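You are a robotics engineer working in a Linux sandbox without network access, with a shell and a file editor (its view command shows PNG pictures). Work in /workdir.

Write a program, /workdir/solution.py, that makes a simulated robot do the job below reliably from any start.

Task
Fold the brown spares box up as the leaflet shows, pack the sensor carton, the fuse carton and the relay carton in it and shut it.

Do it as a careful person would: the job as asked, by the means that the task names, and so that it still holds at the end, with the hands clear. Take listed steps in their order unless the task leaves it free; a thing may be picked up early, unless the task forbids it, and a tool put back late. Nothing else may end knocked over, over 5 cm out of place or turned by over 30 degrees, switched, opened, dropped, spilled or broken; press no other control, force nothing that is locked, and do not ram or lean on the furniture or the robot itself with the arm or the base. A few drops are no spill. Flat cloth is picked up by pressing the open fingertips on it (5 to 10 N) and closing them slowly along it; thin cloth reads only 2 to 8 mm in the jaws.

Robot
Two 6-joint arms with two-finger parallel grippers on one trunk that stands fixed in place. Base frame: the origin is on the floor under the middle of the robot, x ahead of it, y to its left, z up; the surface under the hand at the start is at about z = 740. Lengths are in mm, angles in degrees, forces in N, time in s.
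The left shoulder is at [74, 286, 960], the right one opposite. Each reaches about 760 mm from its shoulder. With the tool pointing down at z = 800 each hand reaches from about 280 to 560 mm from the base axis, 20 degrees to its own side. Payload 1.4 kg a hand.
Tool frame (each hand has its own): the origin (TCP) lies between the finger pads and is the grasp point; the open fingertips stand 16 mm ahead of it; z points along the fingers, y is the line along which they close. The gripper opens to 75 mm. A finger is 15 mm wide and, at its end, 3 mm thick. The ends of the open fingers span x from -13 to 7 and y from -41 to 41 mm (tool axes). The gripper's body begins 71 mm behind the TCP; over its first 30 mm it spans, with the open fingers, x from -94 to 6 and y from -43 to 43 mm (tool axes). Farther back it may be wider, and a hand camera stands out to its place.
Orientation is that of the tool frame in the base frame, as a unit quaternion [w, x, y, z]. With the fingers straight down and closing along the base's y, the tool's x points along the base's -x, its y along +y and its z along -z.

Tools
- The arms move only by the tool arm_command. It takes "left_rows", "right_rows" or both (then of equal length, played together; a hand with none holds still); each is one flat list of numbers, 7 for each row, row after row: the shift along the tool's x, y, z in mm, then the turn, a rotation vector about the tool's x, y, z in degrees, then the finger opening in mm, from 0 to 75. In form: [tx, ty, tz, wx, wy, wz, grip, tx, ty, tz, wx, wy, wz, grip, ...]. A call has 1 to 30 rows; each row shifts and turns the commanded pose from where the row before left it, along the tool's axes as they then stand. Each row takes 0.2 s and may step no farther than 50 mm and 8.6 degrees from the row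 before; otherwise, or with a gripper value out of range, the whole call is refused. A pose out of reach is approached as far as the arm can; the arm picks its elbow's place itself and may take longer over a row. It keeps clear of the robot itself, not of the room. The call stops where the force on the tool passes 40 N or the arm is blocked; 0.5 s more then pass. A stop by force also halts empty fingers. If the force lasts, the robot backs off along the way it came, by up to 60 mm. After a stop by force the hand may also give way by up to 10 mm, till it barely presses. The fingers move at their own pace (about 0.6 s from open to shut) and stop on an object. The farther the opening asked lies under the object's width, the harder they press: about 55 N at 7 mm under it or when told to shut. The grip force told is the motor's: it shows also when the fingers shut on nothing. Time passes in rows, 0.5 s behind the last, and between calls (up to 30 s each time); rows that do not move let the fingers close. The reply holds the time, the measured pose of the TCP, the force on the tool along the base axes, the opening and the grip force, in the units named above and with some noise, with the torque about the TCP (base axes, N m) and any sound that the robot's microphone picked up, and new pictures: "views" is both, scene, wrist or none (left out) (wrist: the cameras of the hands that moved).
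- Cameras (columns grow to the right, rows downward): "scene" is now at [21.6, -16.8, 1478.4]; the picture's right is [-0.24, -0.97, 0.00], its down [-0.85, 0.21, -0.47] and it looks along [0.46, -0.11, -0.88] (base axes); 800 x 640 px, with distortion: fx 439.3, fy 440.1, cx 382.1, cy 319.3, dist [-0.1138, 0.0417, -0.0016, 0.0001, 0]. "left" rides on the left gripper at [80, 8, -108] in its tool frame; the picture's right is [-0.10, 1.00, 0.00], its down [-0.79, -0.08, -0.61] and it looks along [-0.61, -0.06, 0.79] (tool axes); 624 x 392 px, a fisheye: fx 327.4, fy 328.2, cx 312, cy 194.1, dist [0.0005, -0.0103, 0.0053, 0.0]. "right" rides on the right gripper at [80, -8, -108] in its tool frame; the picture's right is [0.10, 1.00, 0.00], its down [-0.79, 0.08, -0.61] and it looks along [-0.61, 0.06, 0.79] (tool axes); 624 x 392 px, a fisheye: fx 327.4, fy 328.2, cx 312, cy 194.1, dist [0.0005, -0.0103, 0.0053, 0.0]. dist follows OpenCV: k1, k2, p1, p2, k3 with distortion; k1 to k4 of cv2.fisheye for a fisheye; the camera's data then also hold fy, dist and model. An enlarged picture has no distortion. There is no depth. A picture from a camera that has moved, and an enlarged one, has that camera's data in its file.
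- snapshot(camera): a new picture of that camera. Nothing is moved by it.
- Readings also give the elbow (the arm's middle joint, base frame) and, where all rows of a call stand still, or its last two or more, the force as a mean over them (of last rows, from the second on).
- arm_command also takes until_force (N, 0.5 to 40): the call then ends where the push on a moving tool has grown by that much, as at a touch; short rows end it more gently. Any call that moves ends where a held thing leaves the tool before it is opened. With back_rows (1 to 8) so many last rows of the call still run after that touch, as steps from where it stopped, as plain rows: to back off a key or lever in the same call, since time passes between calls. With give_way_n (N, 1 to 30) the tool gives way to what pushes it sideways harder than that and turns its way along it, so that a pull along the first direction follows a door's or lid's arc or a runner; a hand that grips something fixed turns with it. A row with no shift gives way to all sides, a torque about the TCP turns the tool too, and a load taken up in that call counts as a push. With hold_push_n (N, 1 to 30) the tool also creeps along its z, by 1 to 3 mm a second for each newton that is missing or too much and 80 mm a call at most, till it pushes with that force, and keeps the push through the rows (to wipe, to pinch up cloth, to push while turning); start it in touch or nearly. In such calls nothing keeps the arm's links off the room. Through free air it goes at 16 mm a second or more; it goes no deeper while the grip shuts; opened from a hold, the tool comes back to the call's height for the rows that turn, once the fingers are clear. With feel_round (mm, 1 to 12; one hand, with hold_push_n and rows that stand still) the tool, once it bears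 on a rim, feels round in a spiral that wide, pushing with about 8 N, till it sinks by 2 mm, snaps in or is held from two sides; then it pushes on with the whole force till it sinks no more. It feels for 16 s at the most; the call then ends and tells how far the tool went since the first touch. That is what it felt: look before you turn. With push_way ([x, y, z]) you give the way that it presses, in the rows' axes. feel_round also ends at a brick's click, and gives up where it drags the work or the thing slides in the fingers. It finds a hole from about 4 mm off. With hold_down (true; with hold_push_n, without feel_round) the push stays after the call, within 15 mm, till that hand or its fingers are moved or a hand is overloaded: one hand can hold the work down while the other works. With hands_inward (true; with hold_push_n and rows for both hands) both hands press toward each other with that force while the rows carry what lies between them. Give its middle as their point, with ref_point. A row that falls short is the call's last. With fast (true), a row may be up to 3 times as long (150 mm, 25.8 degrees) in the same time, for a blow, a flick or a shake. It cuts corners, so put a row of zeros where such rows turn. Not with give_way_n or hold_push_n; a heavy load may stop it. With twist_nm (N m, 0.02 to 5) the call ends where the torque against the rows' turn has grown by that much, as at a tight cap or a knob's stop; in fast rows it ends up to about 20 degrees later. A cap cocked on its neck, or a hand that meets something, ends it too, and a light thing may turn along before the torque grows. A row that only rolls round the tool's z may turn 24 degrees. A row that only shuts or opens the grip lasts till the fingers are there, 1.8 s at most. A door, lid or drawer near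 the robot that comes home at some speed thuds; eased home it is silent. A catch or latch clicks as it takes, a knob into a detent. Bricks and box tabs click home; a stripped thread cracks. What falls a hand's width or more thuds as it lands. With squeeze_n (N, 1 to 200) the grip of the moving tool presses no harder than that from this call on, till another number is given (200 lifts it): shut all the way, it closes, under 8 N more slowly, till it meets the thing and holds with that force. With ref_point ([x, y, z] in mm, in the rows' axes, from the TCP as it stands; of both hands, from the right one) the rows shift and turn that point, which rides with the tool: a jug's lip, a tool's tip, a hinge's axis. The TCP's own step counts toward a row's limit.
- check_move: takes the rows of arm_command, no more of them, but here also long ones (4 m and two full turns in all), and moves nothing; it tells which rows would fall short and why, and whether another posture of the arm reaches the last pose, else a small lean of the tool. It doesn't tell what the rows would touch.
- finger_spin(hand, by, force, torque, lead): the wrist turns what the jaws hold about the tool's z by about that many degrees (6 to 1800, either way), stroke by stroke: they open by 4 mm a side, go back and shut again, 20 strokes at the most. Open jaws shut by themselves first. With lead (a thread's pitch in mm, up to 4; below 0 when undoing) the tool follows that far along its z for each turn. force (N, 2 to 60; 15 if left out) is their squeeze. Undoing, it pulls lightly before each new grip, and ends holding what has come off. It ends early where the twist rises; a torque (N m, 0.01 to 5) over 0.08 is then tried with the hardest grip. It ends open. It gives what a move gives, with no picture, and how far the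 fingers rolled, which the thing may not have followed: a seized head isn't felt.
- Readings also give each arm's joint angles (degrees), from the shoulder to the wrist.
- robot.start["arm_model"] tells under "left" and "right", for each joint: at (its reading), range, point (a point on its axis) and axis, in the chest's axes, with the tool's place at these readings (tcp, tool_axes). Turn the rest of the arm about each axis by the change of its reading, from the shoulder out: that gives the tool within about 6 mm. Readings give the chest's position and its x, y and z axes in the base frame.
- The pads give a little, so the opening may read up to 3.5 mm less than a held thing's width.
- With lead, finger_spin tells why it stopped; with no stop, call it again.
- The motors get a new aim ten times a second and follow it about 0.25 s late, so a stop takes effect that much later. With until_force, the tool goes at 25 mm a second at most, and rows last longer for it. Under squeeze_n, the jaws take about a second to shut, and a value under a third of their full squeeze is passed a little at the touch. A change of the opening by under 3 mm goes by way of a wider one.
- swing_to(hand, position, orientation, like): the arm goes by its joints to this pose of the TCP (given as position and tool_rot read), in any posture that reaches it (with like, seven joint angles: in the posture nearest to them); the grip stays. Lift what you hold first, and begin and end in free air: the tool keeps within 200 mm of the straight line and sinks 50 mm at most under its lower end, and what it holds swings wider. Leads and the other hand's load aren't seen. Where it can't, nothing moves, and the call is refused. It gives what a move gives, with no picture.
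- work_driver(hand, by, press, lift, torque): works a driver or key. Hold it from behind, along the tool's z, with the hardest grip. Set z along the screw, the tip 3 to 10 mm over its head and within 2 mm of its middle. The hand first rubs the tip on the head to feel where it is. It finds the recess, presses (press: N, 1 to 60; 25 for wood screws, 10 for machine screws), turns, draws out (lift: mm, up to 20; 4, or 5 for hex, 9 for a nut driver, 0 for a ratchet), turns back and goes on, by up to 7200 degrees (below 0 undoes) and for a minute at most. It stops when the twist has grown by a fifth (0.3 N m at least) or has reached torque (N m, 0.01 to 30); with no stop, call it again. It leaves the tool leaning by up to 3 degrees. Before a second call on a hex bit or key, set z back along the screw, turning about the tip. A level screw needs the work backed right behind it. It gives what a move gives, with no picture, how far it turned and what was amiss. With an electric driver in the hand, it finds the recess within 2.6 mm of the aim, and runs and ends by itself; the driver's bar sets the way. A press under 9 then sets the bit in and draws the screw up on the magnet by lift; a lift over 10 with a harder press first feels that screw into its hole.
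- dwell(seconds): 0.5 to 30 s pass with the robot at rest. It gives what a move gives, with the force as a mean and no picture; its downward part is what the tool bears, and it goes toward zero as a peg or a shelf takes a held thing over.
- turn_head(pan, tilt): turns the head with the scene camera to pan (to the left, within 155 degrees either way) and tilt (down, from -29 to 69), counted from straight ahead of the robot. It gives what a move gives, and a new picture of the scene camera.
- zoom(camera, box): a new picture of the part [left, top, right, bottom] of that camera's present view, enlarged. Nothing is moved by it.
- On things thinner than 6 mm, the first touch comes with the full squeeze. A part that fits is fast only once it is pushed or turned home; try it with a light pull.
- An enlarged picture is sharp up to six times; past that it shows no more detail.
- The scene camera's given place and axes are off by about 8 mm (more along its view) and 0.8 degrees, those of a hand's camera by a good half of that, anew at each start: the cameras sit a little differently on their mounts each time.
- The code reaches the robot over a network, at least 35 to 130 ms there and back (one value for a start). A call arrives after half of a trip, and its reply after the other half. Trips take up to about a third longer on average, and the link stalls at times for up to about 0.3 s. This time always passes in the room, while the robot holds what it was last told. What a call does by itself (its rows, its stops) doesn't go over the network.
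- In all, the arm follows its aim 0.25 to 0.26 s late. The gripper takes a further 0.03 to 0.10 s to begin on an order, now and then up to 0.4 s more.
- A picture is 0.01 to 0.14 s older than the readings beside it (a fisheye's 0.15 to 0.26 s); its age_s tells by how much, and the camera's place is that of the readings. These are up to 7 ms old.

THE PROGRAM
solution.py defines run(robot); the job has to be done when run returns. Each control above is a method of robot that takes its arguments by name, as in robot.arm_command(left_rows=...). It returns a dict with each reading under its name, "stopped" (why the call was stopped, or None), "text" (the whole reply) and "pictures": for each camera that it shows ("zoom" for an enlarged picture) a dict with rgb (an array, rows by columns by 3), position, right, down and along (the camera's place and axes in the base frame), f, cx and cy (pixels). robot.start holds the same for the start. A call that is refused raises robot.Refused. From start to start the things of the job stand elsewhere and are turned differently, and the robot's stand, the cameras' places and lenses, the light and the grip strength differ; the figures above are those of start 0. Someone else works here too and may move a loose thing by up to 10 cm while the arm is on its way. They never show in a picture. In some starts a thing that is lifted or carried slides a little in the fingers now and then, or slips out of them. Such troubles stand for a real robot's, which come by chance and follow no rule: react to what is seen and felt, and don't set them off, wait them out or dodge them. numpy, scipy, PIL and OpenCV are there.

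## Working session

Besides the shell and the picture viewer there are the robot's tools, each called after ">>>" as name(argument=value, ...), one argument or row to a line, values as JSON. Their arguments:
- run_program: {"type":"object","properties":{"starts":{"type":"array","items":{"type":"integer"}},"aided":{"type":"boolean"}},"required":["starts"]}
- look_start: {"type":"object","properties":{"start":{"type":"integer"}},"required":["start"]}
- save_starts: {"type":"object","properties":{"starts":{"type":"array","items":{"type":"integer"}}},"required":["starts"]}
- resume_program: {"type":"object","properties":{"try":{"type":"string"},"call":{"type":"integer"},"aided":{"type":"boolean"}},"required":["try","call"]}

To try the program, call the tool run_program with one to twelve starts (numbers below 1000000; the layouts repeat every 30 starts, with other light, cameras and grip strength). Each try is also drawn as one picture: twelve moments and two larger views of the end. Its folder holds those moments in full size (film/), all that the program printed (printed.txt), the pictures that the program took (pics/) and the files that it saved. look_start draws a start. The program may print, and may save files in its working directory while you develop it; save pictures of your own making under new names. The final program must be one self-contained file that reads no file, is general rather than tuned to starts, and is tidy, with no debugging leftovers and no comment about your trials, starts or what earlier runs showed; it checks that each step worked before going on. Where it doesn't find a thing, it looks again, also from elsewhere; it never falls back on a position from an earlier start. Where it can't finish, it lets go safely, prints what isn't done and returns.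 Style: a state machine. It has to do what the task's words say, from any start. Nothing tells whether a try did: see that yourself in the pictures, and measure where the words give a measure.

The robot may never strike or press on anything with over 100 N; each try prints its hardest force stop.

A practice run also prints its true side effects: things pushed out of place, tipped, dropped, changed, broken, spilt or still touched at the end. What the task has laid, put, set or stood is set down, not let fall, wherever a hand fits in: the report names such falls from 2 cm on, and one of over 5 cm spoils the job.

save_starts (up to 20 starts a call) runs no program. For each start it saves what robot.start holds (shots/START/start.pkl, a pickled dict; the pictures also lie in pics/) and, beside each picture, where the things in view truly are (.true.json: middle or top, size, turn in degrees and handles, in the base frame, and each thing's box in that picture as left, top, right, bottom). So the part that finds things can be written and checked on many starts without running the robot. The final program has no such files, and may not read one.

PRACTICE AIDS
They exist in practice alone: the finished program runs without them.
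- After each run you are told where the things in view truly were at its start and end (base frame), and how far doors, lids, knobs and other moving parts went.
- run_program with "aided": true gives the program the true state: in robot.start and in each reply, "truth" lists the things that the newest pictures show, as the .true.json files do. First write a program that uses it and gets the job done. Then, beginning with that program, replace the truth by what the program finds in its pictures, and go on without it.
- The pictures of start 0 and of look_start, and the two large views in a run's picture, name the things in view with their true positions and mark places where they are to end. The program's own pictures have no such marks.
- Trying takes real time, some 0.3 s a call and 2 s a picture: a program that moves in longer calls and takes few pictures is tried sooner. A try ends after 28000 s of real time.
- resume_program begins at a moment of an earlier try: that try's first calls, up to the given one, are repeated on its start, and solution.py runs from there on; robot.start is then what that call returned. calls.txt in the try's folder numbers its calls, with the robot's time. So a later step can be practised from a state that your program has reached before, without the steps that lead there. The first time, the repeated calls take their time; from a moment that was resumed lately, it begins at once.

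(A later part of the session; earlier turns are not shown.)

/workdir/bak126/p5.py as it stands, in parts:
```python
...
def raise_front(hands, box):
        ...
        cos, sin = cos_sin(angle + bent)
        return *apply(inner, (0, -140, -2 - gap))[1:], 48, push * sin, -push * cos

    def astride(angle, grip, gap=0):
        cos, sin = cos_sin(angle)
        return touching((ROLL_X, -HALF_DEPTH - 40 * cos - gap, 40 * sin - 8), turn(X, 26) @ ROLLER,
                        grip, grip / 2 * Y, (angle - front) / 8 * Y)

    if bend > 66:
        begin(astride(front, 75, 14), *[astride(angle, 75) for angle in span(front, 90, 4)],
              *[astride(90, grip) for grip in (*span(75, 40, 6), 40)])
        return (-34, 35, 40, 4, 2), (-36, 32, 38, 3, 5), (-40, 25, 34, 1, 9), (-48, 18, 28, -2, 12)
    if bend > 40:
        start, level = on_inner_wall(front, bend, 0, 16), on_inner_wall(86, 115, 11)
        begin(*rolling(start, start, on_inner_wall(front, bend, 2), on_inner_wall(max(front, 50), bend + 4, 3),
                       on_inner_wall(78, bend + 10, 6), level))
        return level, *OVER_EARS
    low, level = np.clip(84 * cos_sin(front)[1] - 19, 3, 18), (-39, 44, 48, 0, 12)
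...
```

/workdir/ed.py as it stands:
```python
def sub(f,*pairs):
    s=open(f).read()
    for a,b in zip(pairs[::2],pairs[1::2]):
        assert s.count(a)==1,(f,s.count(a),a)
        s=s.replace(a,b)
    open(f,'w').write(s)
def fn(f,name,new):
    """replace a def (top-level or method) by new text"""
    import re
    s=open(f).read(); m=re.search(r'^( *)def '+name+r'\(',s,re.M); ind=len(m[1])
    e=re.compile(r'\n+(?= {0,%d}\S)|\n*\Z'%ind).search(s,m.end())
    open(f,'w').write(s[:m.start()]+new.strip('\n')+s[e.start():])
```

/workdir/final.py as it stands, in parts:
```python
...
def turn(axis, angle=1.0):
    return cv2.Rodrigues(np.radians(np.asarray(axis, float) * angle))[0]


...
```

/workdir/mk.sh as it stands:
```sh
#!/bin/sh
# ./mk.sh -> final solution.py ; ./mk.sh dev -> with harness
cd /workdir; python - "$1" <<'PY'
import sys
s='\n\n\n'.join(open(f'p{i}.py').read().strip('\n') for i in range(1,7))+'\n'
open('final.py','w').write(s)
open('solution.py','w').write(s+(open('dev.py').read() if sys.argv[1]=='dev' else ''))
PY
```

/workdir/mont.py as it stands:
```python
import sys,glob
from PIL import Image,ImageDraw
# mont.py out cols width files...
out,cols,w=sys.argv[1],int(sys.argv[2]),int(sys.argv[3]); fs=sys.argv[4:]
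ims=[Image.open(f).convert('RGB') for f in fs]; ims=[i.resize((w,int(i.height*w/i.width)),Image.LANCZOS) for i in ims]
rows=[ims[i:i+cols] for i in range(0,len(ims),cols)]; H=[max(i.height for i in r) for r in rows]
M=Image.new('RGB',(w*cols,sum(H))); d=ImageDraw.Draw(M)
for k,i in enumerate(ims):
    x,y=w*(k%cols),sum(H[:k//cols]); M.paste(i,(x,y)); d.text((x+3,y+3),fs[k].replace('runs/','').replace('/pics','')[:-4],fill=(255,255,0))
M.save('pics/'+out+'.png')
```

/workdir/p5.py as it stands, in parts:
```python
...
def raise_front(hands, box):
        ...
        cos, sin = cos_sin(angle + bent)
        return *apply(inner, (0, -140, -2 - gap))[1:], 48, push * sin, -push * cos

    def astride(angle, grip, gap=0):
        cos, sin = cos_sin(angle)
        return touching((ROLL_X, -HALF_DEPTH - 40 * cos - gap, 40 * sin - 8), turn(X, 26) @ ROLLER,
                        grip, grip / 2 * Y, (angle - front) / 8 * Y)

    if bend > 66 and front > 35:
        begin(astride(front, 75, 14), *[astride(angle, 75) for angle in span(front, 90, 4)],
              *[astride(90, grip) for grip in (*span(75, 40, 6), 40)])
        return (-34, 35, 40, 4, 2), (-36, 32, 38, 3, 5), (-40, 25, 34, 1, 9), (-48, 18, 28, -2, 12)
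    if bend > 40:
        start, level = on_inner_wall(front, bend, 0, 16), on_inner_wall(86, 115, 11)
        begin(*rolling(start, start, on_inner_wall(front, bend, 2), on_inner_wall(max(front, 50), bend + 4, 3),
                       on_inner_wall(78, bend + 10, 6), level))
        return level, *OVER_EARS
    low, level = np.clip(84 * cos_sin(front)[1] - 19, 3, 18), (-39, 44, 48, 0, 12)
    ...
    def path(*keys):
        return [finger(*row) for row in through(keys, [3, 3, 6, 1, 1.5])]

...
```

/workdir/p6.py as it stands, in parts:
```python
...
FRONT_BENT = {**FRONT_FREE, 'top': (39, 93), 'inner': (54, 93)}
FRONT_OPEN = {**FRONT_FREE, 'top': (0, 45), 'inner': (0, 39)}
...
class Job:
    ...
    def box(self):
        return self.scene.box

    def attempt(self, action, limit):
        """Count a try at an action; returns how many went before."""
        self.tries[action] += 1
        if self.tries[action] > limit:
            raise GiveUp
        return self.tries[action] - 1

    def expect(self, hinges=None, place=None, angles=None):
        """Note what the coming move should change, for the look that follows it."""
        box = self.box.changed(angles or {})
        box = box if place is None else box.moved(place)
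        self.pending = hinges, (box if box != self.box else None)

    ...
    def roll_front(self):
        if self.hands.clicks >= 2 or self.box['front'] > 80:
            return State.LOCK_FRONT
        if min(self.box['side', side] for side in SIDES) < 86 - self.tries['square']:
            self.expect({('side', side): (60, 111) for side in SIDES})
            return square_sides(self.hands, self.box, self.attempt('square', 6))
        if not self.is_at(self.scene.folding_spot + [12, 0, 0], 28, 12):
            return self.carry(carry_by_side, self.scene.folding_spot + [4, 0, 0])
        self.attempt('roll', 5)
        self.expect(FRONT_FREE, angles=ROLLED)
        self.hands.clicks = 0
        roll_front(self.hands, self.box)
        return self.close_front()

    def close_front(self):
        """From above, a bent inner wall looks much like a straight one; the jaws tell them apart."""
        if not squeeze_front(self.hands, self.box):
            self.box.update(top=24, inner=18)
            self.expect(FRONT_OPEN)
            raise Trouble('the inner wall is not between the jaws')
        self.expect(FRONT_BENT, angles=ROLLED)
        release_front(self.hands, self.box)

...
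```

```bash
cd /workdir && cat dev.py | head -120; sed -n '208,216p' p5.py
```

```text
# ---- development harness (not part of the final program)
import pickle as _pk, os as _os, json as _js, traceback as _tb
np.set_printoptions(precision=1,suppress=True,linewidth=200)
_KEYS={'FW':'front','WT':'top','IW':'inner','BW':'back','L':'lid','LF':'flap'}
for _n,_s in(('R',1),('L',-1)): _KEYS.update({_n+'S':('side',_s),_n+'FE':('ear',_s,-1),_n+'BE':('ear',_s,1),_n+'LW':('wing',_s)})
_CFG=_js.load(open('/workdir/cfg.json'))
def _log(*a): print(*a,file=open('log.txt','a'))
class _Spy:
    def __init__(s,r): s.r=r; s.start=r.start; s.Refused=r.Refused; s.n=0; s.ang={}; s.said={}; s.place=None; s.t=r.start.get('t',0); s.cart={}; s.job=None; s.see(r.start)
    def see(s,r):
        for t in r.get('truth') or []:
            n=t['name'].replace('brown spares box','').strip()
            if n=='': s.place=np.array([*t['centre'][:2],wrap(t['yaw']+90)]); s.tilt=t['tilt']
            elif 'now' in t: s.ang[''.join(w[0] for w in n.split()).upper()]=t['now']
            elif 'carton' in n: s.cart[n[0]]=[int(x) for x in(*t['centre'],wrap(t['yaw']+90,180),t['tilt'])]
    def news(s):
        o=[f'{k}={v:.0f}' for k,v in s.ang.items() if abs(v-s.said.get(k,0))>1.9]+[f'{k}{v}' for k,v in s.cart.items() if v!=s.said.get(k)]
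        s.said.update({k:v for k,v in s.ang.items() if abs(v-s.said.get(k,0))>1.9}); s.said.update(s.cart)
        if s.place is not None and str((s.place,s.tilt))!=s.said.get('p'): s.said['p']=str((s.place,s.tilt)); o.append(f'box{s.place.astype(int)} tilt{s.tilt}')
        return ' '.join(o)
    def __getattr__(s,name):
        def call(**k):
            if name=='arm_command' and s.job and s.job.state.name in _CFG.get('watch',{}) and 'views' not in k: k['views']=_CFG['watch'][s.job.state.name]
            s.n+=1; r=getattr(s.r,name)(**k); s.t=r.get('t',s.t); s.see(r); o=''
            if name=='arm_command' and s.job:
                B=np.linalg.inv(s.job.box.frame)
                for a in s.job.hands.arms.values():
                    if a.name+'_rows' in k:
                        p=a.true_pose(r)[:3,3]; o+=f" {a.name[0]}{apply(B,p).round().astype(int)} e{(B[:3,:3]@(p-a.way.tip)).round().astype(int)} F{(B[:3,:3]@r[a.name+'_force']).round().astype(int)} {'a%.0f '%np.degrees(np.arcsin((B@a.true_pose(r))[1,2])) if s.job.state.name=='SHUT' else ''}g{r[a.name+'_grip_width']:.0f}/{r[a.name+'_gripper_force']:.0f}"
                o+=''.join(' !'+l[:200] for l in r['text'].split('\n') if l and not l.startswith(('t:','left_','right_','chest','head','stops so','left joints','right joints')))
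            _log(f'  .{s.n} {name[:4]} t{s.t:.0f}',' '.join(o.split()),s.news()); return r
        return call
def run(robot):
    spy=_Spy(robot)
    if robot.start.get('t',1)>0:
        spy.n,start,d=_pk.load(open(_CFG['resume'],'rb')); spy.start=start; job=Job(spy)
        job.state=State[d['state']]; job.tries=Counter({(k[0],State[k[1][6:]]) if isinstance(k,tuple) and str(k[1]).startswith('State.') else k:v for k,v in d['tries'].items()})
        vars(job).update(d['job']); job.pending=d['pending'] and (d['pending'][0],d['pending'][1] and Box(d['pending'][1]))
        vars(job.hands).update(d['hands']); vars(job.scene).update(d['scene']); job.scene.box=Box(d['box'])
        for k,v in d['views'].items(): setattr(job.scene,k,View(*v))
        for k,a in job.hands.arms.items(): vars(a).update(d['arms'][k]); a.way=Way(*a.way)
        exec(_CFG.get('patch',''))
    else: job=Job(spy)
    spy.job=job; step=job.step; measure=job.scene.measure; attempt=job.attempt; cal=job.scene.calibrate; recover=job.recover
    def _measure(guesses,hinges):
        ok=measure(guesses,hinges); b=job.box
        _log(' look',ok,f'{job.scene.view.agreement(b):.2f}',b.place.round(),'' if spy.place is None else (b.place-spy.place).round(),*[f'{k}={b[v]:.0f}/{spy.ang.get(k,-1):.0f}' for k,v in _KEYS.items() if v in (hinges or {})])
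        _pk.dump(([dict(g) for g in guesses],hinges,job.scene.view.camera,dict(b),spy.ang,spy.place),open(f'look_{spy.n:03d}.pkl','wb')); return ok
    def _attempt(a,l): _log('==',job.state.name,a,job.tries[a],f't{spy.t:.0f} ck{spy.ck}'); return attempt(a,l)
    def _cal(r):
        m=cal(r); _log(' cal',m,*[(a.joint_error,a.base_error) for a in job.hands.arms.values()]); return m
    def _recover(): _log('!! TROUBLE',_tb.format_exc().strip().split('\n')[-1][:250]); return recover()
    def _step():
        sc=job.scene; spy.ck=spy.n
        if sc.overview and _CFG.get('ck',1):
            d=dict(state=job.state.name,tries={(k[0],str(k[1])) if isinstance(k,tuple) and isinstance(k[1],State) else k:v for k,v in job.tries.items()},
              job={k:v for k,v in vars(job).items() if k not in('hands','scene','state','tries','pending') and not callable(v)},pending=job.pending and (job.pending[0],job.pending[1] and dict(job.pending[1])),
              hands={k:({a:b for a,b in v.items() if a!='pictures'} if k=='reply' else v) for k,v in vars(job.hands).items() if k not in('robot','arms')},box=dict(sc.box),
              scene={k:v for k,v in vars(sc).items() if k not in('robot','hands','box','overview','view') and not callable(v)},views={k:({**getattr(sc,k).lens,'rgb':np.uint8(getattr(sc,k).lens['rgb'])},getattr(sc,k).camera) for k in('overview','view')},
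              arms={k:{**vars(a),'way':tuple(a.way)} for k,a in job.hands.arms.items()})
            st={**spy.start,'pictures':{k:v for k,v in spy.start['pictures'].items() if k!='scene'}}
            if not _os.path.exists(f'ck_{spy.n}.pkl'): _pk.dump((spy.n,st,d),open(f'ck_{spy.n}.pkl','wb'))
        if job.state.name in _CFG.get('stop',[]) or spy.t>_CFG.get('tmax',1e9): raise GiveUp
        step()
    job.step=_step; job.scene.measure=_measure; job.attempt=_attempt; job.scene.calibrate=_cal; job.recover=_recover
    job.run()
    if job.state is State.DONE:
        a=dict(spy.ang); spy.dwell(seconds=30); spy.snapshot(camera='scene'); print('creep',*[f'{k} {a.get(k)}>{spy.ang.get(k)}' for k in('BW','L','LF')])
    print(job.state.name,f't{spy.t:.0f}',{str(k).replace("'",''):v for k,v in job.tries.items() if v>1})
               + [Way((inner, -25, 28), axes, 0, -push * X) for push in span(0, 4, 1)] + [STILL] * 8
               + [Way((125, -25, z), axes) for z in (28, 80)], box.frame)


ROLLER, ROLL_HOLDER = turn(Y, 18) @ pointing(180, 2, 90), pointing(90, 28, 10)
ROLL_X, ROLL_HOLD = 35, np.array([-35, 12, CARD])
WALL_FOOT = np.array([ROLL_X, -68, 11])
OVER_EARS = ((-41, 36, 48, -2, 12), (-46, 28, 48, -4, 13), (-50, 21, 40, -5, 14))
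```

```bash
cd /workdir && cat > /tmp/e.py <<'EOF'
from ed import *
sub('p6.py', """            self.box.update(top=24, inner=18)
            self.expect(FRONT_OPEN)
""", """            self.box.update(top=24, inner=18)
            self.expect(FRONT_OPEN if self.tries['roll'] % 2 else FRONT_BENT)
""")
sub('p6.py', '''"""From above, a bent inner wall looks much like a straight one; the jaws tell them apart."""''',
 '''"""From above, a bent inner wall looks much like a straight one: after a miss, each is supposed in turn."""''')
sub('p5.py', "    if bend > 66 and front > 35:\n", "    if bend > 66:\n")
sub('p6.py', "self.attempt('roll', 5)", "self.attempt('roll', 7)")
EOF
PYTHONPATH=. python /tmp/e.py && ./mk.sh dev
```

```text
(no output)
```

>>> resume_program(
  try="127_start215",
  call=130,
  aided=true,
)

```text
start 215: the program ran to its end; ended at 621 s after 84 calls; force stops 0; side effects: none; picture: runs/139_start215/film.png
truly, at the start (base frame, mm): brown spares box middle [416.0, -90.0, 741.0], turned -98.0 degrees; sensor carton middle [332.0, 180.0, 752.0], turned -178.0 degrees; brown spares box inside top [417.0, -90.0, 743.0], turned -98.0 degrees; fuse carton middle [456.0, -465.0, 750.0], turned -34.0 degrees; relay carton middle [484.0, -305.0, 753.0], turned 138.0 degrees; brown spares box left front ear middle [341.0, 42.0, 741.0], turned to 0.0 degrees (shut 90.0, open 0.0); brown spares box right front ear middle [309.0, -197.0, 741.0], turned to 0.0 degrees (shut 90.0, open 0.0); brown spares box right side middle [399.0, -209.0, 741.0], turned to 0.0 degrees (shut 90.0, open 0.0); brown spares box inner wall middle [282.0, -72.0, 741.0], turned to 0.0 degrees (shut 90.0, open 0.0); brown spares box wall top middle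 [304.0, -75.0, 741.0], turned to -0.0 degrees (shut 90.0, open 0.0); brown spares box front wall middle [326.0, -78.0, 741.0], turned to -0.0 degrees (shut 90.0, open 0.0); brown spares box left side middle [432.0, 30.0, 741.0], turned to 0.0 degrees (shut 90.0, open 0.0); brown spares box right back ear middle [489.0, -221.0, 741.0], turned to 0.0 degrees (shut 90.0, open 0.0); brown spares box right lid wing middle [578.0, -224.0, 741.0], turned to 0.0 degrees (shut 90.0, open 0.0); brown spares box left back ear middle [521.0, 17.0, 741.0], turned to 0.0 degrees (shut 90.0, open 0.0); brown spares box back wall middle [506.0, -102.0, 741.0], turned to -0.0 degrees (shut 90.0, open 0.0)
truly, at the end (base frame, mm): brown spares box middle [458.0, -137.0, 742.0], turned -130.0 degrees; sensor carton middle [351.0, 331.0, 752.0], turned -91.0 degrees; brown spares box inside top [459.0, -138.0, 743.0], turned -130.0 degrees; fuse carton middle [456.0, -465.0, 750.0], turned -34.0 degrees; relay carton middle [352.0, -349.0, 753.0], turned 91.0 degrees; brown spares box right side middle [390.0, -218.0, 760.0], turned to 75.0 degrees (shut 90.0, open 0.0); brown spares box right front ear middle [346.0, -154.0, 766.0], turned to 73.4 degrees (shut 90.0, open 0.0); brown spares box right back ear middle [457.0, -247.0, 765.0], turned to 85.4 degrees (shut 90.0, open 0.0); brown spares box inner wall middle [378.0, -70.0, 792.0], turned to 26.8 degrees (shut 90.0, open 0.0); brown spares box wall top middle [380.0, -72.0, 771.0], turned to 15.4 degrees (shut 90.0, open 0.0); brown spares box right lid wing middle [524.0, -336.0, 742.0], turned to 1.0 degrees (shut 90.0, open 0.0); brown spares box front wall middle [392.0, -82.0, 755.0], turned to 43.6 degrees (shut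 90.0, open 0.0); brown spares box back wall middle [528.0, -195.0, 742.0], turned to -0.0 degrees (shut 90.0, open 0.0); brown spares box lid middle [593.0, -250.0, 742.0], turned to 0.1 degrees (shut 90.0, open 0.0)
truly, parts that move: brown spares box left front ear turns from 90 (shut) to 0 (open) degrees: 0 at the start, 0 to 89.4 on the way, 76.5 at the end; brown spares box right front ear turns from 90 (shut) to 0 (open) degrees: 0 at the start, 0 to 89.5 on the way, 73.4 at the end; brown spares box right side turns from 90 (shut) to 0 (open) degrees: 0 at the start, 0 to 92.4 on the way, 75 at the end; brown spares box inner wall turns from 90 (shut) to 0 (open) degrees: 0 at the start, 0 to 109.1 on the way, 26.8 at the end; brown spares box wall top turns from 90 (shut) to 0 (open) degrees: -0 at the start, -6.7 to 74.2 on the way, 15.4 at the end; brown spares box front wall turns from 90 (shut) to 0 (open) degrees: -0 at the start, -0 to 89.5 on the way, 43.6 at the end; brown spares box left side turns from 90 (shut) to 0 (open) degrees: 0 at the start, 0 to 92.4 on the way, 49.5 at the end; brown spares box right back ear turns from 90 (shut) to 0 (open) degrees: 0 at the start, 0 to 85.8 on the way, 85.4 at the end
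Trouble while raising the front wall and rolling it over the ears: the inner wall is not between the jaws
Trouble while raising the front wall and rolling it over the ears: the inner wall is not between the jaws
Trouble while raising the front wall and rolling it over the ears: the inner wall is not between the jaws
Trouble while raising the front wall and rolling it over the ears: the box does not look as it should
Trouble while raising the front wall and rolling it over the ears: the box does not look as it should
Trouble while raising the front wall and rolling it over the ears: the box does not look as it should
Trouble while raising the front wall and rolling it over the ears: the box does not look as it should
Trouble while raising the front wall and rolling it over the ears: the inner wall is not between the jaws
Trouble while raising the front wall and rolling it over the ears: the box does not look as it should
Not done: raising the front wall and rolling it over the ears; locking the tabs; creasing the back wall; folding the lid's wings; folding the lid's flap; raising the back wall and the lid; packing the cartons; shutting the lid
ROLL_FRONT t621 {'clear': 2, 'crease by edge': 2, 'roll': 4, '(trouble, <State.ROLL_FRONT: raising the front wall and rolling it over the ears>)': 9}
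```

```bash
cd /workdir && cat runs/139_start215/log.txt | cut -c1-240 | sed -n '20,110p'
```

```text
  .126 arm_ t459 r[ 43 -66 112] e[-5 4 2] F[ 0 -1 -2] g20/0 l[-52 12 107] e[ 2 3 -3] F[ 1 0 -2] g20/0 RS=78 RFE=68 WT=44 IW=28 FW=29 box[414  -9   0] tilt0
  .127 swin t460  
  .128 swin t461  
== ROLL_FRONT ('trouble', <State.ROLL_FRONT: 'raising the front wall and rolling it over the ears'>) 0 t461 ck118
  .129 arm_ t464 r[206 -15 115] e[ 2 -1 0] F[-1 -7 -1] g20/0 l[-193 -27 113] e[-1 -1 -2] F[0 5 0] g20/0 
  .130 zoom t464  LFE=87
 look True 0.92 [419. -13.   0.] [ 5. -4.  0.] FW=41/29 WT=16/44 IW=3/28
== ROLL_FRONT roll 1 t464 ck128
  .131 arm_ t471 r[ 39 -167 17] e[ 4 -1 -1] F[0 0 3] g0/45 l[-35 10 0] e[ 0 -2 -3] F[-2 1 21] g0/44 
  .132 arm_ t478 r[ 32 -61 71] e[-3 12 6] F[ 2 -4 0] g0/44 l[-35 10 0] e[ 0 -2 -3] F[-2 0 21] g0/44 RFE=71 IW=41
  .133 arm_ t482 r[ 54 -76 20] e[ 19 -13 -23] F[1 1 2] g48/0 l[-35 10 0] e[ 0 -2 -3] F[-3 0 20] g0/45 WT=37 IW=34 FW=16
  .134 arm_ t486 r[ 54 -89 2] e[ 19 -22 -13] F[ 4 -4 14] g26/1 l[-35 10 1] e[ 0 -2 -2] F[-2 0 15] g0/44 WT=32 IW=31 FW=-0
  .135 arm_ t488 r[ 53 -88 3] e[ 18 -20 -8] F[1 3 8] g24/2 l[-34 10 1] e[ 1 -2 -2] F[-3 0 15] g0/45 
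  .136 arm_ t490 r[ 46 -73 5] e[11 -5 -6] F[0 1 0] g2/58 l[-34 10 1] e[ 1 -2 -2] F[-2 0 14] g0/44 RFE=85 FW=13 box[413 -10   0] tilt0
!! TROUBLE <run_path>.Trouble: the inner wall is not between the jaws
  .137 arm_ t493 r[ 43 -65 110] e[-4 5 0] F[-1 -1 -3] g20/0 l[-51 12 112] e[3 3 2] F[ 0 0 -1] g20/0 box[412  -7  -1] tilt0
== ROLL_FRONT ('trouble', <State.ROLL_FRONT: 'raising the front wall and rolling it over the ears'>) 1 t493 ck128
  .138 arm_ t496 r[197 -31 111] e[ 1 -1 1] F[-1 -5 -1] g20/0 l[-198 -29 108] e[ 0 0 -2] F[0 5 0] g20/0 
  .139 zoom t496  
 look True 0.92 [417. -11.  -1.] [ 5. -4.  0.] FW=14/14 WT=42/32 IW=90/31
== ROLL_FRONT roll 2 t496 ck137
  .140 arm_ t504 r[ 45 -97 18] e[ 9 -6 -1] F[ 2 -1 7] g75/0 l[-36 10 0] e[-1 -2 -3] F[-3 1 23] g0/45 
  .141 arm_ t510 r[ 40 -48 47] e[5 5 5] F[ 0 -4 4] g41/18 l[-34 13 0] e[ 1 1 -3] F[-4 -1 22] g0/45 RFE=88 WT=-6 IW=86 FW=83 LFE=89 box[416  -9   1] tilt0
  .142 arm_ t513 r[ 40 -57 31] e[ 5 10 16] F[ 5 3 25] g38/52 l[-34 13 1] e[ 1 1 -2] F[-5 0 15] g0/44 WT=2 IW=109 FW=80
  .143 arm_ t517 r[ 47 -80 32] e[ 12 -11 -9] F[0 0 0] g48/0 l[-33 13 1] e[ 2 1 -2] F[-4 -1 15] g0/45 RS=81 RFE=84 WT=14 IW=56 FW=44 LFE=87
  .144 arm_ t521 r[ 56 -93 5] e[ 21 -26 -10] F[ 4 -6 16] g28/14 l[-33 13 1] e[ 2 1 -2] F[-3 1 14] g0/45 RFE=66 WT=52 FW=13 box[415 -10   1] tilt0
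  .145 arm_ t523 r[ 54 -95 6] e[ 19 -27 -5] F[ 0 1 13] g24/11 l[-33 13 1] e[ 2 1 -2] F[-3 0 14] g0/44 RFE=64 WT=65 IW=48
  .146 arm_ t525 r[ 55 -95 16] e[ 20 -27 5] F[ 3 -6 12] g7/53 l[-33 13 1] e[ 2 1 -2] F[-3 0 15] g0/44 RFE=66 WT=69 IW=5 FW=27
!! TROUBLE <run_path>.Trouble: the inner wall is not between the jaws
  .147 arm_ t528 r[ 44 -67 111] e[-4 2 1] F[ 0 -1 -2] g20/0 l[-50 11 112] e[4 3 2] F[ 0 -1 -2] g20/0 RFE=75 WT=27 IW=30 FW=42 BW=2 box[424 -11   1] tilt10
== ROLL_FRONT ('trouble', <State.ROLL_FRONT: 'raising the front wall and rolling it over the ears'>) 2 t528 ck137
  .148 arm_ t531 r[202 -24 109] e[ 1 -1 -1] F[ 0 -7 0] g20/0 l[-195 -31 109] e[-2 -1 -1] F[ 1 5 -1] g20/0 FW=38 box[422 -16   2] tilt0
  .149 zoom t531  
 look False 0.45 [417. -11.  -1.] [-5.  5. -3.] FW=14/38 WT=24/27 IW=18/30
  .150 arm_ t535 r[ 339 -172 201] e[ 2 -1 1] F[-1 3 2] g75/0 l[-352 -184 201] e[ 1 -1 1] F[0 3 2] g75/0 
  .151 snap t535  
  .152 zoom t535  
 look False 0.45 [417. -11.  -1.] [-5.  5. -3.] FW=14/38 WT=24/27 IW=18/30
!! TROUBLE <run_path>.Trouble: the box does not look as it should
  .153 arm_ t538 r[ 340 -172 221] e[ 2 -2 1] F[0 2 1] g75/0 l[-355 -184 223] e[-2 -2 3] F[-1 2 2] g75/0 
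== ROLL_FRONT ('trouble', <State.ROLL_FRONT: 'raising the front wall and rolling it over the ears'>) 3 t538 ck147
  .154 arm_ t541 r[202 -25 110] e[ 0 -2 0] F[ 1 -6 -1] g75/0 l[-194 -28 111] e[0 2 1] F[-1 -6 0] g75/0 
  .155 zoom t541  
 look False 0.45 [417. -11.  -1.] [-5.  5. -3.] FW=14/38 WT=24/27 IW=18/30
  .156 arm_ t545 r[ 338 -173 201] e[ 1 -2 1] F[-1 3 2] g75/0 l[-353 -184 201] e[-1 -1 1] F[-1 3 2] g75/0 
  .157 snap t545  
  .158 zoom t545  
 look False 0.45 [417. -11.  -1.] [-5.  5. -3.] FW=14/38 WT=24/27 IW=18/30
!! TROUBLE <run_path>.Trouble: the box does not look as it should
  .159 arm_ t548 r[ 339 -173 223] e[ 2 -2 3] F[0 2 2] g75/0 l[-354 -186 221] e[-1 -3 1] F[1 4 1] g75/0 
== ROLL_FRONT ('trouble', <State.ROLL_FRONT: 'raising the front wall and rolling it over the ears'>) 4 t548 ck153
  .160 arm_ t551 r[202 -25 110] e[ 0 -2 0] F[ 1 -5 -1] g75/0 l[-194 -30 109] e[ 0 0 -1] F[-1 -6 1] g75/0 
  .161 zoom t551  
 look False 0.45 [417. -11.  -1.] [-5.  5. -3.] FW=14/38 WT=24/27 IW=18/30
  .162 arm_ t554 r[ 338 -172 201] e[ 1 -1 1] F[0 4 0] g75/0 l[-353 -184 201] e[ 0 -1 1] F[0 4 1] g75/0 
  .163 snap t554  
  .164 zoom t554  
 look False 0.45 [417. -11.  -1.] [-5.  5. -3.] FW=14/38 WT=24/27 IW=18/30
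!! TROUBLE <run_path>.Trouble: the box does not look as it should
  .165 arm_ t558 r[ 338 -173 220] e[ 1 -2 0] F[1 3 2] g75/0 l[-356 -184 221] e[-3 -1 1] F[0 3 0] g75/0 
== ROLL_FRONT ('trouble', <State.ROLL_FRONT: 'raising the front wall and rolling it over the ears'>) 5 t558 ck159
  .166 arm_ t560 r[202 -24 109] e[ 1 -1 -1] F[ 0 -5 0] g75/0 l[-195 -29 110] e[-1 1 0] F[-1 -5 -1] g75/0 
  .167 zoom t560  
 look False 0.45 [417. -11.  -1.] [-5.  5. -3.] FW=14/38 WT=24/27 IW=18/30
  .168 arm_ t564 r[ 338 -172 201] e[ 1 -1 1] F[-1 3 2] g75/0 l[-354 -184 201] e[-1 -1 1] F[1 3 1] g75/0 
  .169 snap t564  
  .170 zoom t564  
 look False 0.45 [417. -11.  -1.] [-5.  5. -3.] FW=14/38 WT=24/27 IW=18/30
!! TROUBLE <run_path>.Trouble: the box does not look as it should
  .171 arm_ t568 r[ 339 -173 221] e[ 2 -2 1] F[0 4 1] g75/0 l[-355 -185 222] e[-2 -2 2] F[0 3 1] g75/0 
== ROLL_FRONT ('trouble', <State.ROLL_FRONT: 'raising the front wall and rolling it over the ears'>) 6 t568 ck165
  .172 arm_ t570 r[204 -28 108] e[ 2 -5 -2] F[ 0 -5 -1] g75/0 l[-195 -28 110] e[-1 2 0] F[ 0 -4 0] g75/0 
  .173 zoom t570  
 look False 0.45 [417. -11.  -1.] [-5.  5. -3.] FW=14/38 WT=24/27 IW=18/30
  .174 arm_ t574 r[ 337 -171 202] e[ 0 -1 2] F[0 4 2] g75/0 l[-354 -185 201] e[-1 -2 1] F[1 3 2] g75/0 
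  .175 snap t574  
  .176 zoom t574  
 look True 0.89 [432. -20.   2.] [10. -4.  0.] FW=31/38 WT=23/27 IW=19/30
== ROLL_FRONT ('carry', <State.ROLL_FRONT: 'raising the front wall and rolling it over the ears'>) 0 t574 ck171
  .177 arm_ t577 r[ 277 -115 198] e[ 2 -2 -2] F[-2 -4 -2] g0/45 
  .178 arm_ t582 l[-102 -16 19] e[ 0 -1 1] F[-2 0 3] g2/58 LS=90 box[422 -15   2] tilt0
  .179 arm_ t585 l[-121 -35 87] e[ 2 4 -1] F[ 0 0 -2] g30/0 BW=0 box[397   2   0] tilt0
  .180 arm_ t587 r[175 -63 110] e[ 0 -8 0] F[ 0 -5 0] g0/45 l[-223 -40 109] e[-5 0 -1] F[ 0 -5 0] g30/0 
  .181 zoom t587  
 look True 0.90 [408.  -1.  -0.] [10. -3. -0.] BW=-2/0
== ROLL_FRONT roll 3 t587 ck179
  .182 arm_ t593 r[ 36 -158 43] e[ 1 -1 0] F[0 0 2] g48/0 l[-36 11 0] e[-1 -1 -3] F[-2 2 21] g0/44 
  .183 arm_ t600 r[ 52 -99 12] e[ 18 -30 -23] F[ 2 -4 1] g48/0 l[-36 11 0] e[-1 -1 -3] F[-3 0 22] g0/45 RFE=81 IW=41
  .184 arm_ t603 r[ 54 -90 2] e[ 19 -23 -13] F[ 4 -4 13] g24/2 l[-35 12 1] e[ 0 0 -2] F[-3 0 16] g0/44 FW=55
  .185 arm_ t605 r[ 53 -91 3] e[ 18 -24 -7] F[ 1 1 11] g26/1 l[-35 12 1] e[ 0 0 -2] F[-3 0 16] g0/44 IW=38 box[396   1   0] tilt0
  .186 arm_ t608 r[ 53 -77 6] e[18 -9 -5] F[-1 2 1] g5/58 l[-35 11 1] e[ 0 -1 -2] F[-2 -1 15] g0/45 RS=77 RFE=89 WT=-7 IW=18 FW=88 LFE=89 box[395   1  -1] tilt0
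```

```bash
cd /workdir && ls runs/139_start215/pics | grep png | tr '\n' ' '; sed -n '/^class View/,/def fit_box/p' p3.py | head -120; f=$(ls runs/139_start215/pics/*zoom.png | sed -n '5,8p'); python mont.py a 2 600 $f
```

```text
167_zoom.png 171_zoom.png 177_zoom.png 190_zoom.png 200_zoom.png 211_zoom.png 213_scene.png 214_zoom.png 217_zoom.png 219_scene.png 220_zoom.png 223_zoom.png 225_scene.png 226_zoom.png 229_zoom.png 231_scene.png 232_zoom.png 235_zoom.png 237_scene.png 238_zoom.png 243_zoom.png 252_zoom.png 254_scene.png 255_zoom.png class View:
    """A picture, the camera's frame, and which pixels show card or table."""

    def __init__(self, picture, camera):
        self.lens, self.camera = picture, camera
        self.rgb = cv2.GaussianBlur(np.float32(picture['rgb']), (0, 0), 0.8)
        red, green, blue = np.moveaxis(self.rgb / (self.rgb.sum(2, keepdims=True) + 30), 2, 0)
        warmth = red - blue
        bright = self.rgb.max(2) > 70
        muted = (red - green < 0.17) & (green - np.maximum(red, blue) < 0.05)
        brown = muted & bright & (warmth > np.percentile(warmth[bright], 15) + 0.17)
        card = np.median(warmth[brown]) if brown.any() else 0.15
        cool = bright & (warmth < card - 0.19)
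        table = np.median(warmth[cool]) if cool.any() else card - 0.23
        self.tints = {'sensor': warmth < table - 0.075,
                      'fuse': red - green > np.clip(green - blue + 0.08, 0.06, 0.17),
                      'relay': green - np.maximum(red, blue) > 0.04}
        self.browness = np.where(muted, (warmth - table) / (card - table), 0.4)
        self.evidence = np.float32(np.interp(self.browness, [-0.6, -0.4, 0.1, 0.3, 0.5, 0.75],
                                             [0, -1, -1, 0, 0, 1]))
        # Where card meets table, unmix the two, so that shaded card keeps its true extent.
        ratio = np.median(blue[brown] / red[brown]) if brown.any() else 0.6
        share = self.rgb[..., 2] - ratio * self.rgb[..., 0]
        share /= np.maximum(cv2.dilate(share, disc(7)), 1)
        border = cv2.morphologyEx(self.evidence, cv2.MORPH_GRADIENT, disc(7)) > 1.6
        self.evidence[border] = np.clip(4 * (0.62 - share[border]), -1, 1)

    def project(self, points, camera=None):
        camera, lens = self.camera if camera is None else camera, self.lens
        x, y, z = np.moveaxis((points - camera[:3, 3]) @ camera[:3, :3], -1, 0)
        k = lens.get('dist')
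        if lens.get('model') == 'fisheye':
            radius = np.hypot(x, y) + 1e-9
            angle = np.arctan2(radius, z)
            scale = angle * np.polyval([*k[::-1], 1], angle ** 2) / radius
            x, y = x * scale, y * scale
        else:
            x, y = x / z, y / z
            if lens.get('model'):
                square = x * x + y * y
                scale = np.polyval([k[4], k[1], k[0], 1], square)
                x, y = (x * scale + 2 * k[2] * x * y + k[3] * (square + 2 * x * x),
                        y * scale + 2 * k[3] * x * y + k[2] * (square + 2 * y * y))
        return np.stack([lens['cx'] + lens['f'] * x, lens['cy'] + lens.get('fy', lens['f']) * y], -1)

    def plan(self, layer, height=0):
        """A layer of the picture as seen from above."""
        return sample(layer, self.project(PLAN + height * Z))

    def silhouette(self, solids):
        pixels = self.project(np.vstack(solids))
        return paint(self.evidence.shape, np.split(pixels, np.cumsum([len(s) for s in solids[:-1]])))

    def shadow(self, solids):
        """The cells of the plan that these solids hide from the camera."""
        eye = self.camera[:3, 3]
        return paint(PLAN.shape[:2], [
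            cells(eye + (solid - eye) * (TABLE - eye[2]) / (solid[:, 2:] - eye[2])) for solid in solids])

    def card_score(self, solids):
        """Card pixels inside the solids' silhouette, less the others there."""
        mask = self.silhouette(solids)
        return (cv2.mean(self.evidence, mask)[0] - 0.15) * cv2.countNonZero(mask)

    def agreement(self, box):
        """Near 1 where the box's silhouette is filled with card and ends with it."""
        mask = self.silhouette(box.solids())
        rim = cv2.dilate(mask, disc(np.sqrt(mask.sum()) / 10)) - mask
        cartons = cv2.dilate(np.uint8(sum(self.tints.values())), disc(np.sqrt(mask.sum()) / 12))
        filling = np.where(cartons, 1, self.evidence)
        return cv2.mean(filling, mask)[0] - cv2.mean(np.maximum(self.evidence, 0), rim)[0]

    def search_box(self, box):
        """Find the box, in its present shape, anywhere on the table."""
        plan, found = self.plan(self.evidence) - 0.15, []
        row, column, reach = 100, 175, 80
        for yaw in range(-180, 180, 6):
            shape = self.shadow(box.moved((*PLAN[row, column, :2], yaw)).solids())
            shape = np.float32(shape[row - reach:row + reach + 1, column - reach:column + reach + 1])
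            _, score, _, cell = cv2.minMaxLoc(cv2.filter2D(plan, -1, shape, borderType=cv2.BORDER_CONSTANT))
            found.append((score, (*PLAN[cell[1], cell[0], :2], yaw)))
        best = max(found)[1]
        opposite = max(item for item in found if abs(wrap(item[1][2] - best[2])) > 90)[1]
        return max((self.fit_box(box.moved(place)) for place in (best, opposite)),
                   key=lambda fitted: self.card_score(fitted.solids()))

    def fit_box(self, box, hinges=None):
```

View /workdir/pics/a.png

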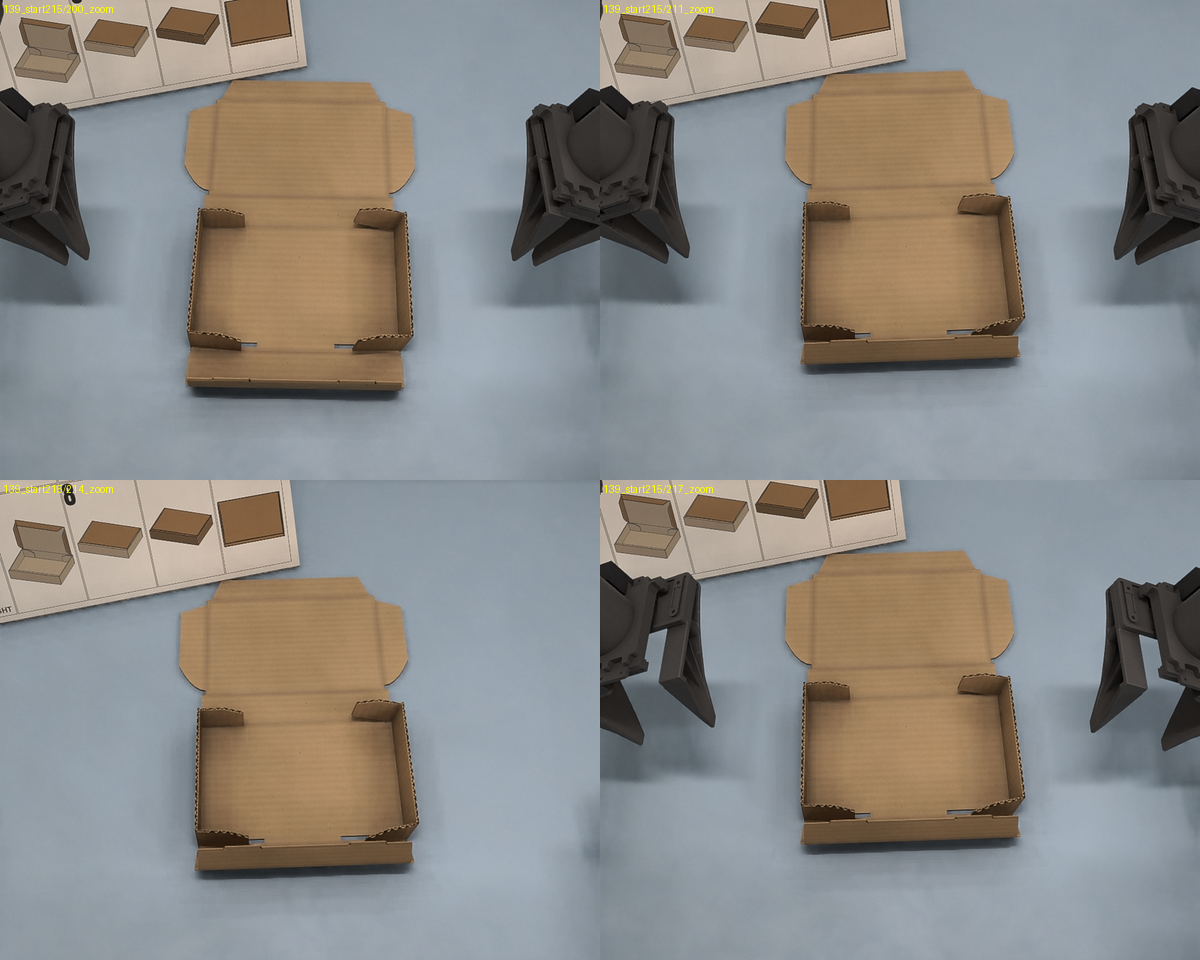

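```bash
cd /workdir; python - <<'EOF'
import glob,re,os
rows=[]
for d in glob.glob('runs/*_start*'):
    n=int(os.path.basename(d).split('_')[0])
    if n<95 or n>127: continue
    p=open(d+'/printed.txt').read() if os.path.exists(d+'/printed.txt') else ''
    lg=open(d+'/log.txt').read() if os.path.exists(d+'/log.txt') else None
    full = lg is None or 'ROLL_FRONT roll 0' in lg
    if not full: continue
    t=[l.split(': ',1)[1][:50] for l in p.split('\n') if l.startswith('Trouble while raising the front') or l.startswith('Trouble while locking')]
    rows.append((n,os.path.basename(d),t,lg.count('ROLL_FRONT roll ') if lg else None,lg.count('LOCK_FRONT seat') if lg else None,'packed and shut' in p))
rows.sort()
print(len(rows))
for r in rows:
    if r[2] or (r[3] or 0)>1 or (r[4] or 0)>1: print(r)
EOF
```

```text
114
(110, '110_start165', ['the inner wall is caught on the ears', 'the inner wall is caught on the ears', 'the inner wall is caught on the ears', 'the inner wall is caught on the ears'], None, None, False)
(115, '115_start165', ['the inner wall is caught on the ears', 'the inner wall is caught on the ears', 'the inner wall is caught on the ears'], 3, 0, False)
(127, '127_start215', ['stopped in row 2 (right hand): the held thing left', 'the box does not look as it should', 'the box does not look as it should', 'the box does not look as it should', 'the box does not look as it should', 'the box does not look as it should', 'the box does not look as it should', 'the box does not look as it should', 'the box does not look as it should', 'the box does not look as it should'], None, None, False)
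```

```bash
cd /workdir && sed -n '/^class Scene/,/def look/p' p4.py; sed -n '/^def pointing/,/^def /p;/^def touching/,/^def /p' p1.py p2.py; sed -n '/^def panel_frames/,/^class Box/p' p1.py; grep -n "HALF_DEPTH\b.*=\|WALL_TOP.*=" p1.py; sed -n '/def both/,/def /p;/def player/,/def /p' p2.py; grep -n "'front'\|'top'\|'inner'" p1.py
```

```text
class Scene:
    """What is known of the table and the things on it, and the looks that tell it."""

    def __init__(self, robot, hands):
        self.robot, self.hands = robot, hands
        self.head_fix = np.eye(4)
        self.box, self.cartons = Box.flat(), {}
        self.overview = self.view = None
        self.table = self.obstacles = self.front = None
        self.folding_spot = self.wing_spot = None

    def head_view(self, picture):
        return View(picture, self.head_fix @ camera_frame(picture))

    def hand_view(self, side):
        arm, reply = self.hands.arms[side], self.hands.reply
        return View(reply['pictures'][arm.name], arm.true_pose(reply) @ arm.mount)

    def wide_view(self):
        return self.head_view(self.robot.snapshot(camera='scene')['pictures']['scene'])

    def close_view(self, box):
        half = np.array([152, 122])
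        middle = self.overview.project(apply(box.frame, (0, 50, 0)))
        middle = np.clip(middle, half, self.overview.evidence.shape[::-1] - half)
        corners = np.r_[middle - half, middle + half].astype(int).tolist()
        return self.head_view(self.robot.zoom(camera='scene', box=corners)['pictures']['zoom'])

    def stand_back(self, lookout=LOOKOUTS[0]):
        self.hands.both([Way(lookout, pointing(90), 75), STILL], ROBOT_FRAME)

    def stand_by(self, box):
        """Bring the hands to where they hide nothing of the box, and above all of it."""
        corners = apply(np.linalg.inv(ROBOT_FRAME), np.vstack(box.solids() + self.box.moved(box.place).solids()))
        ahead, height = np.clip(box['x'] - 20, 330, 390), max(110, corners[:, 2].max() + 40)
        self.hands.follow({side: [mirror(Way(
            (np.clip((side * corners[:, 0]).max() + 70, 130, 380), ahead, height),
            pointing(90, 25, 180), None), side)] for side in SIDES}, ROBOT_FRAME)

    def survey(self, attempt):
        """Find the blank, the table, the cartons and whatever else stands there."""
        self.stand_back(LOOKOUTS[attempt % len(LOOKOUTS)])
        picture = self.robot.turn_head(pan=0, tilt=61 - 3 * attempt)['pictures']['scene']
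        self.overview = self.view = self.head_view(picture)
        self.box = self.view.search_box(self.box)
        if self.view.agreement(self.box) < 0.6:
            raise Trouble('the blank is not in view')
        self.calibrate([self.robot.start])
        seen, self.table = self.view.table_top()
        self.front = PLAN[self.table & (np.abs(PLAN[..., 1]) < 50), 0].min()
        self.find_cartons(CARTONS, self.view)
        things = self.box.solids() + list(map(carton_solid, self.cartons.values()))
        free = np.uint8(seen) | cv2.dilate(self.view.shadow(things), disc(9))
        free = cv2.morphologyEx(free, cv2.MORPH_CLOSE, disc(11))
        self.obstacles = (free == 0) & (PLAN[..., 0] > np.maximum(430, 1.15 * np.abs(PLAN[..., 1])))
        self.folding_spot = self.clear_spot(408, 398, 112, [(300, 110), (215, 160), (150, 290)])
        self.wing_spot = self.clear_spot(325, 295, 35, [(310, 280)])

    def calibrate(self, replies):
        """Bring the head camera and both arms into accord over the flat blank.
        Returns how many of its pictures the less successful hand could use."""
        view, arms, to_box = self.view, self.hands.arms.values(), np.linalg.inv(self.box.frame)
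        result = view.align(lambda values: to_box @ view.camera @ twist(values), HEAD_SPREAD, (5, 3))
        if not result:
            raise Trouble("the blank's outline is not clear")
        for arm in arms:
            calibrate_mount(arm, [reply['pictures'][arm.name] for reply in [self.robot.start, *replies]])
        matched = min([calibrate_arm(arm, self.box, replies) for arm in arms])
        shift = (ARM_SAG[6:] - np.mean([arm.base_error for arm in arms], 0)) * [1, 1, 0]
        for arm in arms:
            arm.base_error = arm.base_error + shift
            arm.settle(self.hands.reply)
        self.box = self.box.moved(self.box.place + shift)
        view.camera = frame(origin=shift) @ view.camera @ twist(result[0])
        self.head_fix = view.camera @ np.linalg.inv(camera_frame(view.lens))
        return matched

    def look(self, hinges=None, expected=None):
def pointing(face, lean=0, toward=None):
    """Tool axes with the fingers down and the gripper's body toward heading
    `face`; the fingertips lean by `lean` toward heading `toward`."""
    toward = face if toward is None else toward
    return turn(heading(toward - 90), lean) @ turn(Z, face) @ np.diag([-1.0, 1, -1])


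def touching(point, axes, grip, spot, push=(0, 0, 0)):
def touching(point, axes, grip, spot, push=(0, 0, 0)):
    """The way point that brings `spot` of the hand (tool axes) to `point`."""
    return Way(np.asarray(point, float) - axes @ spot, axes, grip, push)


def mirror(way, side):
def panel_frames(angles, floor=np.eye(4)):
    """Where each panel of the flat blank has gone with these hinge angles."""
    frames = {None: floor}
    for name, panel in PANELS.items():
        frames[name] = frames[panel.parent]
        if angles.get(name):
            hinge = np.array([*panel.hinge, CARD / 2])
            frames[name] = frames[name] @ about(hinge, heading(panel.outward - 90), angles[name])
    return frames


class Box(dict):
86:HALF_WIDTH, HALF_DEPTH = 101.5, 71.5
89:WALL_TOP = 41.0
    def player(self, work, side=RIGHT):
        """A function that plays paths written for the right hand leading and the
        left one helping; with side LEFT it plays their mirror image."""
        def play(lead=(), helper=(), **options):
    def both(self, path, work, **options):
        """The right hand follows the path and the left one its mirror image."""
        self.player(work)(path, [mirror(way, LEFT) for way in path], **options)

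    def wait(self, seconds):
101:        'front': Panel('floor', (0, -71.5), 270, both_halves([(102.5, -109.7), (102.5, -71.5)])),
102:        'top': Panel('front', (0, -109.7), 270, both_halves([(98.5, -116.4), (98.5, -109.7)])),
103:        'inner': Panel('top', (0, -116.4), 270, both_halves([(96, -153), (98.5, -116.4)])),
```

```bash
cd /workdir && sed -n '125,150p' runs/138_start215/calls.txt | cut -c1-120; ls runs/128_start215/ck*; cat sync.py
```

```text
125 396.3 s arm_command
126 399.3 s arm_command
127 402.3 s arm_command
128 403.9 s arm_command
129 407.7 s arm_command
130 407.8 s zoom
131 408.8 s swing_to
132 409.6 s swing_to
133 410.4 s arm_command
134 410.5 s zoom
135 416.9 s arm_command
136 422.1 s arm_command
137 424.9 s arm_command
138 428.5 s arm_command
139 428.6 s zoom
140 435.4 s arm_command
141 441.9 s arm_command
142 446.3 s arm_command
143 450.3 s arm_command
144 452.2 s arm_command
145 454.8 s arm_command
146 457.4 s arm_command
147 461.0 s arm_command
148 461.1 s zoom
149 467.9 s arm_command
150 474.5 s arm_command
runs/128_start215/ck_101.pkl
runs/128_start215/ck_106.pkl
runs/128_start215/ck_108.pkl
runs/128_start215/ck_109.pkl
runs/128_start215/ck_121.pkl
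runs/128_start215/ck_123.pkl
runs/128_start215/ck_14.pkl
runs/128_start215/ck_28.pkl
runs/128_start215/ck_36.pkl
runs/128_start215/ck_39.pkl
runs/128_start215/ck_41.pkl
runs/128_start215/ck_45.pkl
runs/128_start215/ck_50.pkl
runs/128_start215/ck_57.pkl
runs/128_start215/ck_63.pkl
runs/128_start215/ck_65.pkl
runs/128_start215/ck_71.pkl
runs/128_start215/ck_79.pkl
runs/128_start215/ck_8.pkl
runs/128_start215/ck_81.pkl
runs/128_start215/ck_89.pkl
runs/128_start215/ck_99.pkl
job.hands.reply=robot.start
for a in job.hands.arms.values():
    a.way=a.way._replace(grip=robot.start[a.name+'_grip_width']); a.restart(robot.start)
job.hands.astray.update(SIDES); job.hands.resume_aims()
job.state=State.LOCK_FRONT; job.hands.clicks=0; job.expect(FRONT_BENT, angles=ROLLED)
_log('start text', robot.start['text'][:300])
job.tries['seat']=1
```

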